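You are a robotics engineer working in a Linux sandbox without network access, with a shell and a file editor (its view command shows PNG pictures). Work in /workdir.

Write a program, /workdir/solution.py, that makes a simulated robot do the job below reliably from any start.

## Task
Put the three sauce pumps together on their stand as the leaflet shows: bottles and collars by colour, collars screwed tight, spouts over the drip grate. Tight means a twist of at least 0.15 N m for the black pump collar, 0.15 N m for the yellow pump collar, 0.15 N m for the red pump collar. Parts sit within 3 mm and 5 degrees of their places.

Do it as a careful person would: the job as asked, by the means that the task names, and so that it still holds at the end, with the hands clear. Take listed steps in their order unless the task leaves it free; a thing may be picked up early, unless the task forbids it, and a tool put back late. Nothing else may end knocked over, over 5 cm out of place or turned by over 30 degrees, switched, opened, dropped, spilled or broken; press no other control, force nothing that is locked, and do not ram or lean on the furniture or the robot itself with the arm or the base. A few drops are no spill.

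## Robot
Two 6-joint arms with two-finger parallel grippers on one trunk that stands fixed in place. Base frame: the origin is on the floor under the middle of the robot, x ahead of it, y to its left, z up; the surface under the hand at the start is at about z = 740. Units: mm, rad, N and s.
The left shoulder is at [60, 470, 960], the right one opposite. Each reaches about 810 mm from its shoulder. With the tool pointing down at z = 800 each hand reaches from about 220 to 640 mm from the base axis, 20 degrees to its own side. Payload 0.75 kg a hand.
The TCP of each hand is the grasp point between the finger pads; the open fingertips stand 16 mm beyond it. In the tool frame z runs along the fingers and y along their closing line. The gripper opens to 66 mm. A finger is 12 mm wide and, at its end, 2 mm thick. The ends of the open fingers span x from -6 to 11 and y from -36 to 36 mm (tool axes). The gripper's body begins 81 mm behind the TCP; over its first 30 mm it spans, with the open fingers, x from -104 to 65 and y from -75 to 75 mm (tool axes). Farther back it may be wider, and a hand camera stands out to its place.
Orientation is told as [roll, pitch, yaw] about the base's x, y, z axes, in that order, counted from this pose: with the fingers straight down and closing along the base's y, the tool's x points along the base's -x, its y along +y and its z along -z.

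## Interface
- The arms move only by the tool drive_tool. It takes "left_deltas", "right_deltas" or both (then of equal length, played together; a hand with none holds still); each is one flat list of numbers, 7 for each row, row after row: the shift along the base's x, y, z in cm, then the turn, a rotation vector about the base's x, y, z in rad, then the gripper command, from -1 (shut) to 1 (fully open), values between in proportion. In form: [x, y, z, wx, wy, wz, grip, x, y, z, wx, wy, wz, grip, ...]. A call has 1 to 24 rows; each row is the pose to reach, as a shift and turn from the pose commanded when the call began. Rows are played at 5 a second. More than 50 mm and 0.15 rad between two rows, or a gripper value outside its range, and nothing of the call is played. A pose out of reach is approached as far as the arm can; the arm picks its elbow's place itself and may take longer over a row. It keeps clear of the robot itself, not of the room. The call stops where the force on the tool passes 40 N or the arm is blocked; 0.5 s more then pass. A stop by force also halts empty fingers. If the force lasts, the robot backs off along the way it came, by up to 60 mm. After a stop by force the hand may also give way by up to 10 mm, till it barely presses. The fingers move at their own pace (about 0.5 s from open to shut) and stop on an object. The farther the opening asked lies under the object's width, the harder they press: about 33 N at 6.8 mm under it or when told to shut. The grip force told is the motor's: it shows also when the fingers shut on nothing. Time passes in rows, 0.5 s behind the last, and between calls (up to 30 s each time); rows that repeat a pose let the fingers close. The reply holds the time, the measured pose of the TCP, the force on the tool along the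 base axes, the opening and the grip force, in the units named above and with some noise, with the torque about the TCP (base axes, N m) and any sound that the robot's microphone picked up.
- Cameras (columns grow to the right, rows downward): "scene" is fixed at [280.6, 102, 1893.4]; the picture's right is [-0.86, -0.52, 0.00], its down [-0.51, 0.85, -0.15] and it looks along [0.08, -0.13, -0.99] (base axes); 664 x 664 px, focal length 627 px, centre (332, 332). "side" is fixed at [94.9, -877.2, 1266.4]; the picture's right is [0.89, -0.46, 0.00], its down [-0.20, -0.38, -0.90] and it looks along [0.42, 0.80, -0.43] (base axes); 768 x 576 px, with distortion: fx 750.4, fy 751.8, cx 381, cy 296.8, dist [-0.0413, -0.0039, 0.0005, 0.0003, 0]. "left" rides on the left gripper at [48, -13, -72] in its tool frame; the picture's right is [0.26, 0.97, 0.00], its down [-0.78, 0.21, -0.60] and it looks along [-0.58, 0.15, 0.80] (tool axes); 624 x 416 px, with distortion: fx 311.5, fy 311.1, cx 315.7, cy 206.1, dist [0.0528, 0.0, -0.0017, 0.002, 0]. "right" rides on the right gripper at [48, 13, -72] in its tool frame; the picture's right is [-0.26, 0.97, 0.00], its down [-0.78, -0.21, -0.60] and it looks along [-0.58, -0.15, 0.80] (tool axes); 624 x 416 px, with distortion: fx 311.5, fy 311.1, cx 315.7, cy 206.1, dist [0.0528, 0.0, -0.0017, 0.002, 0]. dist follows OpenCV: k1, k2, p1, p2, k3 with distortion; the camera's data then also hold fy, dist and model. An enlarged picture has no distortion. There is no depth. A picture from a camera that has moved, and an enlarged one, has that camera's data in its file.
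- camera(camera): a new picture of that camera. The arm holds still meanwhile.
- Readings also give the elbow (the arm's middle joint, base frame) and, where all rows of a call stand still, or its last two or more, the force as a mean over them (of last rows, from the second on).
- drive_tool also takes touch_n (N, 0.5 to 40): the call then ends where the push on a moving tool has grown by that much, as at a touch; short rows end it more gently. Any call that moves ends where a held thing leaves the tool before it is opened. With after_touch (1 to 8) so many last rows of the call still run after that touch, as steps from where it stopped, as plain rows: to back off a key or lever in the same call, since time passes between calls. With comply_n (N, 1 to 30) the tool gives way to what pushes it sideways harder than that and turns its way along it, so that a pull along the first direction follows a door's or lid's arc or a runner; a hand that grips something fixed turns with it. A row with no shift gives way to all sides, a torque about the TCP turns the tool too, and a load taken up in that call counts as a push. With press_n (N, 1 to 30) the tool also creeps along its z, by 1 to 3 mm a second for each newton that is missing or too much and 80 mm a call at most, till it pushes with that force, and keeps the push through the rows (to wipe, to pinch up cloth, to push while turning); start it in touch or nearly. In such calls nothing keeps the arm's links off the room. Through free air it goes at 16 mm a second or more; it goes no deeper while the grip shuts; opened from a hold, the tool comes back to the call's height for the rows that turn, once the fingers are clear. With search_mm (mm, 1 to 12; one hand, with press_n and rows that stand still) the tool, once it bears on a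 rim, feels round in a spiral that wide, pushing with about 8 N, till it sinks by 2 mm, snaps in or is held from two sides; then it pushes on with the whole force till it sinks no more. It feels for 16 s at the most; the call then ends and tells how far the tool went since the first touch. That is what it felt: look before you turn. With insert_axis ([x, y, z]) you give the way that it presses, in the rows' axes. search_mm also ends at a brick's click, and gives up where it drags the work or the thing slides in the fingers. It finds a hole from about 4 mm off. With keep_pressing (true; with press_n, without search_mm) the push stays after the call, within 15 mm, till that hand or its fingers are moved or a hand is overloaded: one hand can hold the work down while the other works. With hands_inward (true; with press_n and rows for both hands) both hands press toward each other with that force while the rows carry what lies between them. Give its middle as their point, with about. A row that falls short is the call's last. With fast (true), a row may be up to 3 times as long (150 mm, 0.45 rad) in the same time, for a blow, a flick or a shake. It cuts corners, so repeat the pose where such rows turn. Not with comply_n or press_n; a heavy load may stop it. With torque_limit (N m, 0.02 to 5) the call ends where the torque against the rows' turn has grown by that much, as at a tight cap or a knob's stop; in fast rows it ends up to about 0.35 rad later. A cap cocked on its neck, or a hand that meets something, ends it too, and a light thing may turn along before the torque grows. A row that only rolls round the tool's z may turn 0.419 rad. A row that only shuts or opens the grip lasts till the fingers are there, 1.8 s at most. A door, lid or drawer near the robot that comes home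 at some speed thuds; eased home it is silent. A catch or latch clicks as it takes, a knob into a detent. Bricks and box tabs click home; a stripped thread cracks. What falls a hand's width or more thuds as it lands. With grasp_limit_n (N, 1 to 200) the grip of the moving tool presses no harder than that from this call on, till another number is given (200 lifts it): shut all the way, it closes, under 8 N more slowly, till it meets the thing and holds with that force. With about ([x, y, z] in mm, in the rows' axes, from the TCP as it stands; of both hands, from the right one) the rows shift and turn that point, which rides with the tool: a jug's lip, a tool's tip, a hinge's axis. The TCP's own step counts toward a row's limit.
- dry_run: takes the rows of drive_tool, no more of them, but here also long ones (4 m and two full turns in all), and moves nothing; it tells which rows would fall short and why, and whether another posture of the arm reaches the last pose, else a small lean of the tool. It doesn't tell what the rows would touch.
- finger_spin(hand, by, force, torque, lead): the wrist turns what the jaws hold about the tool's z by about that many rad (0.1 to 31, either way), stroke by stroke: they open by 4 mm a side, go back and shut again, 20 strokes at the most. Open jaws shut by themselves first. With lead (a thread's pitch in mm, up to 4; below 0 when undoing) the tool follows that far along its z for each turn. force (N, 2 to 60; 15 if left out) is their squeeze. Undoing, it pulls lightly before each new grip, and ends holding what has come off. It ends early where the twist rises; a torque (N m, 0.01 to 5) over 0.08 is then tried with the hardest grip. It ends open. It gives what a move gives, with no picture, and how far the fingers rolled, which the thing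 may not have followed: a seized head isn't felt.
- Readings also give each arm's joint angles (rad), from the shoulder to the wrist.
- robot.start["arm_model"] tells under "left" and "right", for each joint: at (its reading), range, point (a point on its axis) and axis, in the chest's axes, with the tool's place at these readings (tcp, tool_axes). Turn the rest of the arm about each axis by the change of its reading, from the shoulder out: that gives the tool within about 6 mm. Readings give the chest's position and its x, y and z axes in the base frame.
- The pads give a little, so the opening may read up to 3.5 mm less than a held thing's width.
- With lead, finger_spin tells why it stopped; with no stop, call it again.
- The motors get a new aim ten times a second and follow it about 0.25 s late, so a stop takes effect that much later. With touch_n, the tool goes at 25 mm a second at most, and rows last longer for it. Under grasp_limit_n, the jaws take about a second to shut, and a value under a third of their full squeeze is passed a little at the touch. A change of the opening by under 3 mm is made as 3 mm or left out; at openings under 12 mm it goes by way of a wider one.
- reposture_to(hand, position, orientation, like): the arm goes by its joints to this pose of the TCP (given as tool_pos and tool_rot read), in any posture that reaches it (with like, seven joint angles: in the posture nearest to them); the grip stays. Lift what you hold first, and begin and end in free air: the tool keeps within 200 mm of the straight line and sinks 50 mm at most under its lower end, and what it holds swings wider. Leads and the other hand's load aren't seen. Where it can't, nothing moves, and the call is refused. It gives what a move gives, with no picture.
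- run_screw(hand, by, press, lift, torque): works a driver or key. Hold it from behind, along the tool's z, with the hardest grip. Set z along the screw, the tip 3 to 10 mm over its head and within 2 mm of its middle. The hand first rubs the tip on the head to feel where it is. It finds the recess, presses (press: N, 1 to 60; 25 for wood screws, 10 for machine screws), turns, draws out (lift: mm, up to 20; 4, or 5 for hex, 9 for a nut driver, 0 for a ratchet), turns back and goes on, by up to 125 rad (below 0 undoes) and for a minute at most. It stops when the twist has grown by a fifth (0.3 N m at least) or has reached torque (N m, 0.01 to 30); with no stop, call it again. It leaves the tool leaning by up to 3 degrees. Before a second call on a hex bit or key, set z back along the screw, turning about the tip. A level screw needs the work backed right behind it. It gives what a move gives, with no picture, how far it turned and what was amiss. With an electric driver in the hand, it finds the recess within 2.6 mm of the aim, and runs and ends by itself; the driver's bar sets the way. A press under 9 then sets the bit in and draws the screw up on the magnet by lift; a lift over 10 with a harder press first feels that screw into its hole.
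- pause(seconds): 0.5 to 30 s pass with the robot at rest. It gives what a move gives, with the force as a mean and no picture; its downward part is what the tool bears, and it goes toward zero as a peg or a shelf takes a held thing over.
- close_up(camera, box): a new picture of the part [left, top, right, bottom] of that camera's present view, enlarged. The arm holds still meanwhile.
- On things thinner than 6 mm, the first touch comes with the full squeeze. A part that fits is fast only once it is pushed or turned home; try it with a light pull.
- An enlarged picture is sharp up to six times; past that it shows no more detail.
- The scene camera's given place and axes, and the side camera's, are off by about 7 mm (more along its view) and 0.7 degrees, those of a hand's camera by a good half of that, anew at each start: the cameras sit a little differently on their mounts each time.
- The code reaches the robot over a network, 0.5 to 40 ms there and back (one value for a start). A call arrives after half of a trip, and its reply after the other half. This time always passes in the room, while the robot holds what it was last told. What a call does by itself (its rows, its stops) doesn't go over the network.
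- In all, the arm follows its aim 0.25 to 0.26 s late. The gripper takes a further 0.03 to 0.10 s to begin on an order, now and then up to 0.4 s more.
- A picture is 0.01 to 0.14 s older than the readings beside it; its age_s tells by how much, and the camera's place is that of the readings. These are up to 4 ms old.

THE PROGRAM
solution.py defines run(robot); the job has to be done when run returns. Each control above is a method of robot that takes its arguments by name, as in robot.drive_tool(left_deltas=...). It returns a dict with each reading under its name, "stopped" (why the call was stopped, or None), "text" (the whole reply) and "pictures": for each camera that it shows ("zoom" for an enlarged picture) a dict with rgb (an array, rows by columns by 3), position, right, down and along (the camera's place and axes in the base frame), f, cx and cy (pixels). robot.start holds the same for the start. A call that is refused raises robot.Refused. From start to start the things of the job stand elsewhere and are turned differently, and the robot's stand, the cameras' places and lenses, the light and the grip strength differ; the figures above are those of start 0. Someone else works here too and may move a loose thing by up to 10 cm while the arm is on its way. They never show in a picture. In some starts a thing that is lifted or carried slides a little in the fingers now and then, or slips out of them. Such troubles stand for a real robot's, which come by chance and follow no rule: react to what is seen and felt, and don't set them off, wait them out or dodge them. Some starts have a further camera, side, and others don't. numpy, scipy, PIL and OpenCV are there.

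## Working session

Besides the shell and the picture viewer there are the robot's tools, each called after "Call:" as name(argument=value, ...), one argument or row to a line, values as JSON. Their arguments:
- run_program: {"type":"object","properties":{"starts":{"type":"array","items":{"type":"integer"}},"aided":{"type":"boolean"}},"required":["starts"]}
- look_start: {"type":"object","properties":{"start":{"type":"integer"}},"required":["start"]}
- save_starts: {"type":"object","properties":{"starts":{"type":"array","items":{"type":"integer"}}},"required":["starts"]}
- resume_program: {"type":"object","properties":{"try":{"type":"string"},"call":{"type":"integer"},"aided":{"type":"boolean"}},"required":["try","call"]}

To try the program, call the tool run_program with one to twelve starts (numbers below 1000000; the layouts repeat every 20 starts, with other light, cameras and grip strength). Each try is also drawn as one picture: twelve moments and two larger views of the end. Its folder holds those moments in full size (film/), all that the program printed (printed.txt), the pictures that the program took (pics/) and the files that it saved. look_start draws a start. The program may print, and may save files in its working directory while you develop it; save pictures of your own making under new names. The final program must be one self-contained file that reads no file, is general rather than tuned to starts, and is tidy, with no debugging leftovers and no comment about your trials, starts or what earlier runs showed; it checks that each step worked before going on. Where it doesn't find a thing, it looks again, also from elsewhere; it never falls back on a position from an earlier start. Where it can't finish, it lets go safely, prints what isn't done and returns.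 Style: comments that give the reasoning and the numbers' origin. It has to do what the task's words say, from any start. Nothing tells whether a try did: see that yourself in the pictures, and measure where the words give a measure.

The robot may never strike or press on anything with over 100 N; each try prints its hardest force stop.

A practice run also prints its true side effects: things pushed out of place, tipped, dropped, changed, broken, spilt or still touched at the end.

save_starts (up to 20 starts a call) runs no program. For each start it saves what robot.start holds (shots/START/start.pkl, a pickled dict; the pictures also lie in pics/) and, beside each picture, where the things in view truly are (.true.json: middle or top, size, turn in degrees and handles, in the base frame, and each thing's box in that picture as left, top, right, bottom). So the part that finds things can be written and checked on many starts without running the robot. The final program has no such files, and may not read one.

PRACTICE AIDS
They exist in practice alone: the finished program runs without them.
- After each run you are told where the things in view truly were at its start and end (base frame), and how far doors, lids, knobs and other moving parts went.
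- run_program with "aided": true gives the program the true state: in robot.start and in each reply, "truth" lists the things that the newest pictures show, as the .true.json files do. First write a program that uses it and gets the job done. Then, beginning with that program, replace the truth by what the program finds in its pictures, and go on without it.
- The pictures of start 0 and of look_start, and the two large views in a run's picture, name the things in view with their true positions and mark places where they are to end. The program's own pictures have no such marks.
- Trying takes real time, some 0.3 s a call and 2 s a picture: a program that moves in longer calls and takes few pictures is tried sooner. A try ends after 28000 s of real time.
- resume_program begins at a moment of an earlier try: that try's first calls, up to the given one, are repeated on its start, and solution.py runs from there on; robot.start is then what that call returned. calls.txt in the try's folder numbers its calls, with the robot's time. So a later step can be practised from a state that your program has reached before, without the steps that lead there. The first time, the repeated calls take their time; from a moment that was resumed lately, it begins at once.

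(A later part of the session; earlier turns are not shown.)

Call:
run_program(
  starts=[180,181,182,187,189,191,194,196,197,198],
)

```text
start 180: the program ran to its end; ended at 2258 s after 1616 calls; force stops 0; side effects: none; picture: runs/066_start180/film.png
truly, at the start (base frame, mm): sauce stand middle [502.0, 7.0, 757.0], turned -91.0 degrees; black sauce bottle middle [572.0, 291.0, 799.0], turned -92.0 degrees; pump barrel middle [642.0, -202.0, 754.0], turned -56.0 degrees; pump spring middle [430.0, -352.0, 759.0], turned -127.0 degrees; pump head middle [379.0, -163.0, 752.0], turned -61.0 degrees; yellow sauce bottle middle [664.0, 252.0, 795.0], turned -102.0 degrees; pump barrel middle [623.0, -329.0, 757.0], turned -71.0 degrees; pump spring middle [280.0, -244.0, 746.0], turned -83.0 degrees; pump head middle [312.0, -326.0, 752.0], turned 69.0 degrees; red sauce bottle middle [599.0, 379.0, 799.0], turned 132.0 degrees; pump barrel middle [612.0, -424.0, 758.0], turned 17.0 degrees; pump spring middle [324.0, -268.0, 759.0], turned -80.0 degrees; pump head middle [448.0, -262.0, 755.0], turned 173.0 degrees; drip gutter middle [429.0, 344.0, 756.0], turned 91.0 degrees; drip grate middle [351.0, 300.0, 758.0], turned -92.0 degrees; black pump collar middle [491.0, 181.0, 760.0], turned -15.0 degrees
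truly, at the end (base frame, mm): sauce stand middle [365.0, -33.0, 757.0], turned -90.0 degrees; black sauce bottle middle [394.0, 52.0, 797.0], turned -180.0 degrees; pump barrel middle [393.0, 52.0, 804.0], turned -155.0 degrees; pump spring middle [393.0, 53.0, 829.0], turned 113.0 degrees; pump head middle [363.0, -118.0, 868.0], turned -90.0 degrees; yellow sauce bottle middle [393.0, -33.0, 797.0], turned -180.0 degrees; pump barrel middle [394.0, -118.0, 804.0], turned -147.0 degrees; pump spring middle [395.0, -117.0, 829.0], turned 13.0 degrees; pump head middle [364.0, 51.0, 870.0], turned -89.0 degrees; red sauce bottle middle [394.0, -118.0, 797.0], turned 0.0 degrees; pump barrel middle [394.0, -34.0, 804.0], turned 94.0 degrees; pump spring middle [394.0, -34.0, 829.0], turned -54.0 degrees; pump head middle [363.0, -35.0, 869.0], turned -88.0 degrees; drip gutter middle [322.0, -32.0, 754.0], turned -90.0 degrees; drip grate middle [323.0, -32.0, 767.0], turned 90.0 degrees; black pump collar middle [394.0, 52.0, 849.0], turned -47.0 degrees
fit_part: the red collar is not where it was seen
The three pumps are together on their stand.

start 181: the program ran to its end; ended at 2096 s after 1442 calls; force stops 0; side effects: none; picture: runs/066_start181/film.png
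truly, at the start (base frame, mm): sauce stand middle [460.0, 23.0, 757.0], turned -9.0 degrees; black sauce bottle middle [591.0, 286.0, 799.0], turned 15.0 degrees; pump barrel middle [618.0, -262.0, 757.0], turned -164.0 degrees; pump spring middle [399.0, -286.0, 759.0], turned 9.0 degrees; pump head middle [337.0, -145.0, 749.0], turned -119.0 degrees; yellow sauce bottle middle [594.0, 181.0, 799.0], turned -147.0 degrees; pump barrel middle [610.0, -159.0, 749.0], turned 73.0 degrees; pump spring middle [456.0, -187.0, 759.0], turned 24.0 degrees; pump head middle [308.0, -239.0, 751.0], turned 42.0 degrees; red sauce bottle middle [638.0, 396.0, 799.0], turned 50.0 degrees; pump barrel middle [542.0, -380.0, 788.0], turned 101.0 degrees; pump spring middle [411.0, -203.0, 759.0], turned -137.0 degrees; pump head middle [429.0, -375.0, 755.0], turned -60.0 degrees; drip gutter middle [426.0, 297.0, 756.0], turned -91.0 degrees; drip grate middle [314.0, 306.0, 756.0], turned 90.0 degrees; black pump collar middle [494.0, 211.0, 760.0], turned -91.0 degrees
truly, at the end (base frame, mm): sauce stand middle [393.0, 84.0, 757.0], turned -4.0 degrees; black sauce bottle middle [310.0, 119.0, 797.0], turned -94.0 degrees; pump barrel middle [479.0, 107.0, 804.0], turned 56.0 degrees; pump spring middle [395.0, 114.0, 829.0], turned -74.0 degrees; pump head middle [392.0, 83.0, 868.0], turned -6.0 degrees; yellow sauce bottle middle [395.0, 114.0, 797.0], turned -94.0 degrees; pump barrel middle [396.0, 113.0, 804.0], turned 80.0 degrees; pump spring middle [310.0, 120.0, 829.0], turned -6.0 degrees; pump head middle [307.0, 88.0, 869.0], turned -6.0 degrees; red sauce bottle middle [480.0, 107.0, 797.0], turned 86.0 degrees; pump barrel middle [310.0, 119.0, 804.0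], turned -94.0 degrees; pump spring middle [480.0, 107.0, 829.0], turned 102.0 degrees; pump head middle [478.0, 77.0, 870.0], turned -4.0 degrees; drip gutter middle [391.0, 40.0, 754.0], turned -4.0 degrees; drip grate middle [392.0, 39.0, 767.0], turned 176.0 degrees; black pump collar middle [310.0, 119.0, 849.0], turned -100.0 degrees
The three pumps are together on their stand.

start 182: the program ran to its end; ended at 1964 s after 1384 calls; force stops 0; side effects: none; picture: runs/066_start182/film.png
truly, at the start (base frame, mm): sauce stand middle [479.0, -11.0, 757.0], turned -103.0 degrees; black sauce bottle middle [772.0, 269.0, 791.0], turned -49.0 degrees; pump barrel middle [649.0, -342.0, 753.0], turned -104.0 degrees; pump spring middle [316.0, -282.0, 759.0], turned -121.0 degrees; pump head middle [385.0, -240.0, 757.0], turned -108.0 degrees; yellow sauce bottle middle [603.0, 198.0, 799.0], turned 119.0 degrees; pump barrel middle [626.0, -229.0, 757.0], turned -109.0 degrees; pump spring middle [276.0, -240.0, 746.0], turned 84.0 degrees; pump head middle [382.0, -394.0, 757.0], turned 67.0 degrees; red sauce bottle middle [546.0, 380.0, 799.0], turned -87.0 degrees; pump barrel middle [637.0, -432.0, 752.0], turned 157.0 degrees; pump spring middle [414.0, -300.0, 759.0], turned 104.0 degrees; pump head middle [456.0, -419.0, 777.0], turned -88.0 degrees; drip gutter middle [395.0, 287.0, 756.0], turned -87.0 degrees; drip grate middle [311.0, 246.0, 758.0], turned 107.0 degrees; black pump collar middle [470.0, 206.0, 760.0], turned -87.0 degrees
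truly, at the end (base frame, mm): sauce stand middle [371.0, -24.0, 757.0], turned -106.0 degrees; black sauce bottle middle [423.0, 50.0, 797.0], turned -16.0 degrees; pump barrel middle [424.0, 50.0, 804.0], turned 73.0 degrees; pump spring middle [423.0, 49.0, 829.0], turned 135.0 degrees; pump head middle [346.0, -105.0, 869.0], turned -106.0 degrees; yellow sauce bottle middle [399.0, -31.0, 797.0], turned 164.0 degrees; pump barrel middle [400.0, -31.0, 804.0], turned -162.0 degrees; pump spring middle [375.0, -113.0, 829.0], turned -169.0 degrees; pump head middle [370.0, -21.0, 869.0], turned -109.0 degrees; red sauce bottle middle [375.0, -113.0, 797.0], turned 164.0 degrees; pump barrel middle [375.0, -114.0, 804.0], turned -47.0 degrees; pump spring middle [399.0, -32.0, 829.0], turned 166.0 degrees; pump head middle [394.0, 59.0, 869.0], turned -108.0 degrees; drip gutter middle [331.0, -13.0, 754.0], turned -106.0 degrees; drip grate middle [331.0, -14.0, 767.0], turned 74.0 degrees; black pump collar middle [423.0, 50.0, 849.0], turned -117.0 degrees
The three pumps are together on their stand.

start 187: the program ran to its end; ended at 2497 s after 2134 calls; force stops 0; side effects: pumps collar1 is still touched; picture: runs/066_start187/film.png
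truly, at the start (base frame, mm): sauce stand middle [453.0, 87.0, 757.0], turned -23.0 degrees; black sauce bottle middle [542.0, 404.0, 799.0], turned 83.0 degrees; pump barrel middle [505.0, -98.0, 756.0], turned -37.0 degrees; pump spring middle [263.0, -48.0, 751.0], turned 119.0 degrees; pump head middle [406.0, -201.0, 755.0], turned 168.0 degrees; yellow sauce bottle middle [539.0, 312.0, 799.0], turned -52.0 degrees; pump barrel middle [506.0, -116.0, 767.0], turned 152.0 degrees; pump spring middle [338.0, -66.0, 751.0], turned 82.0 degrees; pump head middle [303.0, -245.0, 756.0], turned 104.0 degrees; red sauce bottle middle [565.0, 486.0, 799.0], turned -136.0 degrees; pump barrel middle [568.0, -175.0, 757.0], turned -176.0 degrees; pump spring middle [379.0, -105.0, 759.0], turned -14.0 degrees; pump head middle [395.0, -348.0, 752.0], turned -34.0 degrees; drip gutter middle [354.0, 412.0, 756.0], turned -92.0 degrees; drip grate middle [287.0, 414.0, 758.0], turned -92.0 degrees; black pump collar middle [364.0, 265.0, 757.0], turned 80.0 degrees
truly, at the end (base frame, mm): sauce stand middle [404.0, 134.0, 757.0], turned -23.0 degrees; black sauce bottle middle [337.0, 194.0, 797.0], turned 66.0 degrees; pump barrel middle [494.0, 128.0, 804.0], turned -161.0 degrees; pump spring middle [336.0, 193.0, 829.0], turned 156.0 degrees; pump head middle [403.0, -202.0, 755.0], turned 168.0 degrees; yellow sauce bottle middle [415.0, 160.0, 797.0], turned -113.0 degrees; pump barrel middle [415.0, 160.0, 804.0], turned -158.0 degrees; pump spring middle [415.0, 160.0, 829.0], turned 81.0 degrees; pump head middle [300.0, -247.0, 756.0], turned 104.0 degrees; red sauce bottle middle [494.0, 128.0, 797.0], turned 157.0 degrees; pump barrel middle [336.0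, 194.0, 804.0], turned -169.0 degrees; pump spring middle [493.0, 129.0, 829.0], turned 9.0 degrees; pump head middle [394.0, -349.0, 752.0], turned -33.0 degrees; drip gutter middle [388.0, 93.0, 754.0], turned -23.0 degrees; drip grate middle [389.0, 94.0, 767.0], turned -23.0 degrees; black pump collar middle [337.0, 194.0, 849.0], turned -51.0 degrees
fit_part: the yellow collar lies cocked on its neck
fit_part: the yellow collar does not go in
fit_part: the yellow collar does not go in
Giving up: it went wrong time after time.
Not done: collar (yellow pump), collar (red pump), head (black pump), head (yellow pump), head (red pump)

start 189: the program ran to its end; ended at 2022 s after 1397 calls; force stops 0; side effects: none; picture: runs/066_start189/film.png
truly, at the start (base frame, mm): sauce stand middle [500.0, 40.0, 757.0], turned -90.0 degrees; black sauce bottle middle [624.0, 328.0, 799.0], turned -89.0 degrees; pump barrel middle [607.0, -208.0, 757.0], turned -7.0 degrees; pump spring middle [430.0, -107.0, 746.0], turned 179.0 degrees; pump head middle [389.0, -370.0, 750.0], turned -177.0 degrees; yellow sauce bottle middle [624.0, 245.0, 799.0], turned 163.0 degrees; pump barrel middle [614.0, -324.0, 757.0], turned -105.0 degrees; pump spring middle [302.0, -130.0, 759.0], turned 64.0 degrees; pump head middle [375.0, -217.0, 757.0], turned 122.0 degrees; red sauce bottle middle [667.0, 446.0, 795.0], turned -135.0 degrees; pump barrel middle [637.0, -263.0, 753.0], turned -63.0 degrees; pump spring middle [315.0, -181.0, 759.0], turned 87.0 degrees; pump head middle [389.0, -60.0, 747.0], turned -107.0 degrees; drip gutter middle [420.0, 444.0, 756.0], turned 90.0 degrees; drip grate middle [352.0, 345.0, 758.0], turned -90.0 degrees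; black pump collar middle [421.0, 256.0, 760.0], turned 92.0 degrees
truly, at the end (base frame, mm): sauce stand middle [366.0, 53.0, 757.0], turned -88.0 degrees; black sauce bottle middle [393.0, 139.0, 797.0], turned -179.0 degrees; pump barrel middle [393.0, 139.0, 804.0], turned 92.0 degrees; pump spring middle [397.0, -32.0, 829.0], turned 55.0 degrees; pump head middle [367.0, -32.0, 868.0], turned -88.0 degrees; yellow sauce bottle middle [395.0, 54.0, 797.0], turned 91.0 degrees; pump barrel middle [397.0, -32.0, 804.0], turned -156.0 degrees; pump spring middle [394.0, 55.0, 829.0], turned -53.0 degrees; pump head middle [362.0, 137.0, 868.0], turned -86.0 degrees; red sauce bottle middle [397.0, -31.0, 797.0], turned -179.0 degrees; pump barrel middle [394.0, 54.0, 804.0], turned -143.0 degrees; pump spring middle [392.0, 139.0, 829.0], turned 7.0 degrees; pump head middle [364.0, 52.0, 868.0], turned -86.0 degrees; drip gutter middle [323.0, 53.0, 754.0], turned 92.0 degrees; drip grate middle [323.0, 54.0, 767.0], turned 92.0 degrees; black pump collar middle [393.0, 139.0, 849.0], turned 60.0 degrees
fit_part: no hand can take the spring as it lies
The three pumps are together on their stand.

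start 191: the program ran to its end; ended at 2125 s after 1376 calls; force stops 0; side effects: none; picture: runs/066_start191/film.png
truly, at the start (base frame, mm): sauce stand middle [500.0, -10.0, 757.0], turned -90.0 degrees; black sauce bottle middle [586.0, 307.0, 799.0], turned -99.0 degrees; pump barrel middle [593.0, -388.0, 757.0], turned -4.0 degrees; pump spring middle [357.0, -138.0, 751.0], turned -159.0 degrees; pump head middle [494.0, -193.0, 750.0], turned 11.0 degrees; yellow sauce bottle middle [551.0, 198.0, 799.0], turned 41.0 degrees; pump barrel middle [613.0, -188.0, 757.0], turned -32.0 degrees; pump spring middle [296.0, -187.0, 751.0], turned -83.0 degrees; pump head middle [455.0, -310.0, 777.0], turned -90.0 degrees; red sauce bottle middle [562.0, 384.0, 799.0], turned -91.0 degrees; pump barrel middle [542.0, -385.0, 788.0], turned 125.0 degrees; pump spring middle [454.0, -176.0, 759.0], turned -113.0 degrees; pump head middle [455.0, -395.0, 777.0], turned -90.0 degrees; drip gutter middle [405.0, 302.0, 756.0], turned -91.0 degrees; drip grate middle [338.0, 303.0, 758.0], turned -91.0 degrees; black pump collar middle [474.0, 215.0, 760.0], turned -91.0 degrees
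truly, at the end (base frame, mm): sauce stand middle [352.0, 21.0, 757.0], turned -92.0 degrees; black sauce bottle middle [384.0, 105.0, 797.0], turned 178.0 degrees; pump barrel middle [380.0, -65.0, 804.0], turned -147.0 degrees; pump spring middle [380.0, -65.0, 829.0], turned 176.0 degrees; pump head middle [349.0, -65.0, 869.0], turned -89.0 degrees; yellow sauce bottle middle [382.0, 20.0, 797.0], turned -2.0 degrees; pump barrel middle [382.0, 20.0, 804.0], turned 51.0 degrees; pump spring middle [383.0, 105.0, 829.0], turned 179.0 degrees; pump head middle [353.0, 106.0, 868.0], turned -92.0 degrees; red sauce bottle middle [379.0, -65.0, 797.0], turned 178.0 degrees; pump barrel middle [383.0, 105.0, 804.0], turned 119.0 degrees; pump spring middle [382.0, 21.0, 829.0], turned -79.0 degrees; pump head middle [352.0, 20.0, 870.0], turned -89.0 degrees; drip gutter middle [310.0, 22.0, 754.0], turned 88.0 degrees; drip grate middle [311.0, 22.0, 767.0], turned 88.0 degrees; black pump collar middle [384.0, 105.0, 849.0], turned -124.0 degrees
The three pumps are together on their stand.

start 194: the program ran to its end; ended at 2014 s after 1415 calls; force stops 0; side effects: none; picture: runs/066_start194/film.png
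truly, at the start (base frame, mm): sauce stand middle [523.0, -33.0, 757.0], turned 172.0 degrees; black sauce bottle middle [710.0, 226.0, 795.0], turned 61.0 degrees; pump barrel middle [670.0, -453.0, 754.0], turned -119.0 degrees; pump spring middle [504.0, -224.0, 759.0], turned -48.0 degrees; pump head middle [343.0, -394.0, 753.0], turned -57.0 degrees; yellow sauce bottle middle [624.0, 171.0, 799.0], turned -89.0 degrees; pump barrel middle [678.0, -323.0, 753.0], turned 113.0 degrees; pump spring middle [337.0, -233.0, 746.0], turned -96.0 degrees; pump head middle [493.0, -349.0, 777.0], turned -96.0 degrees; red sauce bottle middle [650.0, 335.0, 799.0], turned -85.0 degrees; pump barrel middle [660.0, -367.0, 757.0], turned -44.0 degrees; pump spring middle [429.0, -299.0, 759.0], turned 159.0 degrees; pump head middle [442.0, -414.0, 756.0], turned 113.0 degrees; drip gutter middle [468.0, 253.0, 756.0], turned -89.0 degrees; drip grate middle [401.0, 252.0, 758.0], turned -89.0 degrees; black pump collar middle [554.0, 115.0, 759.0], turned 6.0 degrees
truly, at the end (base frame, mm): sauce stand middle [446.0, -76.0, 757.0], turned 162.0 degrees; black sauce bottle middle [517.0, -131.0, 797.0], turned 71.0 degrees; pump barrel middle [517.0, -131.0, 804.0], turned -169.0 degrees; pump spring middle [356.0, -77.0, 829.0], turned 71.0 degrees; pump head middle [366.0, -48.0, 869.0], turned 161.0 degrees; yellow sauce bottle middle [437.0, -104.0, 797.0], turned -108.0 degrees; pump barrel middle [356.0, -76.0, 804.0], turned -167.0 degrees; pump spring middle [436.0, -103.0, 829.0], turned -48.0 degrees; pump head middle [528.0, -103.0, 870.0], turned 160.0 degrees; red sauce bottle middle [356.0, -77.0, 797.0], turned -108.0 degrees; pump barrel middle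 [437.0, -104.0, 804.0], turned 162.0 degrees; pump spring middle [517.0, -130.0, 829.0], turned 128.0 degrees; pump head middle [447.0, -76.0, 870.0], turned 160.0 degrees; drip gutter middle [458.0, -35.0, 754.0], turned 162.0 degrees; drip grate middle [459.0, -35.0, 767.0], turned 162.0 degrees; black pump collar middle [517.0, -131.0, 849.0], turned 15.0 degrees
fit_part: the fingers are held back 14 mm before the spring
The three pumps are together on their stand.

start 196: the program ran to its end; ended at 2550 s after 1814 calls; force stops 0; side effects: none; picture: runs/066_start196/film.png
truly, at the start (base frame, mm): sauce stand middle [493.0, -74.0, 757.0], turned -15.0 degrees; black sauce bottle middle [656.0, 220.0, 799.0], turned 108.0 degrees; pump barrel middle [598.0, -403.0, 787.0], turned -60.0 degrees; pump spring middle [392.0, -409.0, 759.0], turned -177.0 degrees; pump head middle [524.0, -301.0, 755.0], turned -173.0 degrees; yellow sauce bottle middle [663.0, 99.0, 799.0], turned -179.0 degrees; pump barrel middle [745.0, -378.0, 749.0], turned 20.0 degrees; pump spring middle [345.0, -377.0, 751.0], turned -56.0 degrees; pump head middle [520.0, -359.0, 777.0], turned -93.0 degrees; red sauce bottle middle [770.0, 257.0, 791.0], turned -163.0 degrees; pump barrel middle [716.0, -442.0, 752.0], turned -93.0 degrees; pump spring middle [406.0, -305.0, 759.0], turned 127.0 degrees; pump head middle [453.0, -274.0, 757.0], turned -120.0 degrees; drip gutter middle [473.0, 227.0, 756.0], turned -90.0 degrees; drip grate middle [406.0, 228.0, 758.0], turned -90.0 degrees; black pump collar middle [552.0, 120.0, 760.0], turned -6.0 degrees
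truly, at the end (base frame, mm): sauce stand middle [413.0, -133.0, 757.0], turned -2.0 degrees; black sauce bottle middle [329.0, -102.0, 797.0], turned 88.0 degrees; pump barrel middle [329.0, -102.0, 804.0], turned -77.0 degrees; pump spring middle [330.0, -102.0, 829.0], turned -139.0 degrees; pump head middle [414.0, -135.0, 868.0], turned -1.0 degrees; yellow sauce bottle middle [414.0, -105.0, 797.0], turned 178.0 degrees; pump barrel middle [499.0, -107.0, 804.0], turned 36.0 degrees; pump spring middle [499.0, -107.0, 829.0], turned 82.0 degrees; pump head middle [326.0, -132.0, 869.0], turned -5.0 degrees; red sauce bottle middle [499.0, -106.0, 797.0], turned -2.0 degrees; pump barrel middle [414.0, -105.0, 804.0], turned 150.0 degrees; pump spring middle [414.0, -105.0, 829.0], turned 153.0 degrees; pump head middle [498.0, -137.0, 869.0], turned -2.0 degrees; drip gutter middle [413.0, -177.0, 754.0], turned 178.0 degrees; drip grate middle [413.0, -176.0, 767.0], turned 178.0 degrees; black pump collar middle [329.0, -102.0, 849.0], turned -39.0 degrees
fit_part: no hand can take the grate as it lies
fit_part: no hand can take the grate as it lies
fit_part: the grate is not down in its place
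fit_part: the fingers slipped off the collar
fit_part: the head has slipped: the fingers are at 0.0 mm
The three pumps are together on their stand.

start 197: the program ran to its end; ended at 2222 s after 1503 calls; force stops 0; side effects: none; picture: runs/066_start197/film.png
truly, at the start (base frame, mm): sauce stand middle [480.0, -17.0, 757.0], turned -92.0 degrees; black sauce bottle middle [659.0, 279.0, 795.0], turned -165.0 degrees; pump barrel middle [525.0, -427.0, 757.0], turned 167.0 degrees; pump spring middle [398.0, -283.0, 759.0], turned -42.0 degrees; pump head middle [465.0, -233.0, 777.0], turned -89.0 degrees; yellow sauce bottle middle [572.0, 214.0, 799.0], turned -4.0 degrees; pump barrel middle [647.0, -394.0, 757.0], turned -120.0 degrees; pump spring middle [504.0, -196.0, 759.0], turned -82.0 degrees; pump head middle [504.0, -346.0, 761.0], turned 105.0 degrees; red sauce bottle middle [574.0, 405.0, 799.0], turned -111.0 degrees; pump barrel middle [688.0, -261.0, 749.0], turned 4.0 degrees; pump spring middle [407.0, -361.0, 759.0], turned 113.0 degrees; pump head middle [291.0, -241.0, 749.0], turned -79.0 degrees; drip gutter middle [410.0, 290.0, 756.0], turned -90.0 degrees; drip grate middle [343.0, 290.0, 758.0], turned -90.0 degrees; black pump collar middle [480.0, 159.0, 760.0], turned 102.0 degrees
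truly, at the end (base frame, mm): sauce stand middle [374.0, -37.0, 757.0], turned -92.0 degrees; black sauce bottle middle [407.0, 47.0, 797.0], turned 88.0 degrees; pump barrel middle [403.0, -38.0, 804.0], turned 91.0 degrees; pump spring middle [403.0, -39.0, 829.0], turned -34.0 degrees; pump head middle [376.0, 49.0, 869.0], turned -93.0 degrees; yellow sauce bottle middle [403.0, -38.0, 797.0], turned -92.0 degrees; pump barrel middle [406.0, 47.0, 804.0], turned 90.0 degrees; pump spring middle [400.0, -122.0, 829.0], turned 156.0 degrees; pump head middle [373.0, -36.0, 869.0], turned -94.0 degrees; red sauce bottle middle [400.0, -123.0, 797.0], turned -92.0 degrees; pump barrel middle [400.0, -123.0, 804.0], turned 152.0 degrees; pump spring middle [405.0, 47.0, 829.0], turned 11.0 degrees; pump head middle [370.0, -123.0, 868.0], turned -90.0 degrees; drip gutter middle [330.0, -36.0, 754.0], turned -92.0 degrees; drip grate middle [330.0, -36.0, 767.0], turned -92.0 degrees; black pump collar middle [407.0, 47.0, 849.0], turned 59.0 degrees
fit_part: the spring is not down in its place
fit_part: the fingers slipped off the collar
fit_part: the head is not where it was seen
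The three pumps are together on their stand.

start 198: the program ran to its end; ended at 2122 s after 1383 calls; force stops 0; side effects: none; picture: runs/066_start198/film.png
truly, at the start (base frame, mm): sauce stand middle [484.0, 14.0, 757.0], turned 18.0 degrees; black sauce bottle middle [697.0, 341.0, 767.0], turned -89.0 degrees; pump barrel middle [625.0, -410.0, 757.0], turned -148.0 degrees; pump spring middle [308.0, -218.0, 759.0], turned 10.0 degrees; pump head middle [401.0, -386.0, 757.0], turned -108.0 degrees; yellow sauce bottle middle [565.0, 245.0, 799.0], turned 150.0 degrees; pump barrel middle [544.0, -150.0, 749.0], turned 69.0 degrees; pump spring middle [392.0, -131.0, 751.0], turned -16.0 degrees; pump head middle [317.0, -331.0, 753.0], turned 57.0 degrees; red sauce bottle middle [562.0, 389.0, 799.0], turned -89.0 degrees; pump barrel middle [661.0, -339.0, 749.0], turned 7.0 degrees; pump spring middle [477.0, -165.0, 751.0], turned 117.0 degrees; pump head middle [449.0, -282.0, 755.0], turned -174.0 degrees; drip gutter middle [409.0, 300.0, 756.0], turned -89.0 degrees; drip grate middle [342.0, 299.0, 758.0], turned -89.0 degrees; black pump collar middle [473.0, 177.0, 760.0], turned -59.0 degrees
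truly, at the end (base frame, mm): sauce stand middle [427.0, 48.0, 757.0], turned 19.0 degrees; black sauce bottle middle [338.0, 48.0, 797.0], turned 109.0 degrees; pump barrel middle [338.0, 48.0, 804.0], turned -130.0 degrees; pump spring middle [417.0, 76.0, 829.0], turned 172.0 degrees; pump head middle [428.0, 47.0, 869.0], turned 20.0 degrees; yellow sauce bottle middle [418.0, 75.0, 797.0], turned 109.0 degrees; pump barrel middle [498.0, 104.0, 804.0], turned 112.0 degrees; pump spring middle [498.0, 103.0, 829.0], turned -35.0 degrees; pump head middle [510.0, 76.0, 869.0], turned 22.0 degrees; red sauce bottle middle [498.0, 103.0, 797.0], turned -161.0 degrees; pump barrel middle [417.0, 76.0, 804.0], turned -161.0 degrees; pump spring middle [338.0, 49.0, 829.0], turned 140.0 degrees; pump head middle [348.0, 19.0, 868.0], turned 20.0 degrees; drip gutter middle [440.0, 8.0, 754.0], turned 19.0 degrees; drip grate middle [439.0, 8.0, 767.0], turned -161.0 degrees; black pump collar middle [338.0, 48.0, 849.0], turned -60.0 degrees
fit_part: the stand is not where it was seen
fit_part: the fingers slipped off the collar
The three pumps are together on their stand.
```

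```bash
cd /workdir; for d in runs/066*; do echo "== $d $(tail -1 $d/calls.txt)"; cut -c1-170 $d/printed.txt | uniq -c | tail -12; done
```

```text
== runs/066_start180 1616 2257.8 s pause
      1 fit_part: the red collar is not where it was seen
      1 The three pumps are together on their stand.
== runs/066_start181 1442 2095.6 s pause
      1 The three pumps are together on their stand.
== runs/066_start182 1384 1963.7 s pause
      1 The three pumps are together on their stand.
== runs/066_start187 2134 2497.2 s pause
      1 fit_part: the yellow collar lies cocked on its neck
      2 fit_part: the yellow collar does not go in
      1 Giving up: it went wrong time after time.
      1 Not done: collar (yellow pump), collar (red pump), head (black pump), head (yellow pump), head (red pump)
== runs/066_start189 1397 2022.5 s pause
      1 fit_part: no hand can take the spring as it lies
      1 The three pumps are together on their stand.
== runs/066_start191 1376 2125.4 s pause
      1 The three pumps are together on their stand.
== runs/066_start194 1415 2014.5 s pause
      1 fit_part: the fingers are held back 14 mm before the spring
      1 The three pumps are together on their stand.
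== runs/066_start196 1814 2550.0 s pause
      2 fit_part: no hand can take the grate as it lies
      1 fit_part: the grate is not down in its place
      1 fit_part: the fingers slipped off the collar
      1 fit_part: the head has slipped: the fingers are at 0.0 mm
      1 The three pumps are together on their stand.
== runs/066_start197 1503 2222.4 s pause
      1 fit_part: the spring is not down in its place
      1 fit_part: the fingers slipped off the collar
      1 fit_part: the head is not where it was seen
      1 The three pumps are together on their stand.
== runs/066_start198 1383 2121.8 s pause
      1 fit_part: the stand is not where it was seen
      1 fit_part: the fingers slipped off the collar
      1 The three pumps are together on their stand.
```

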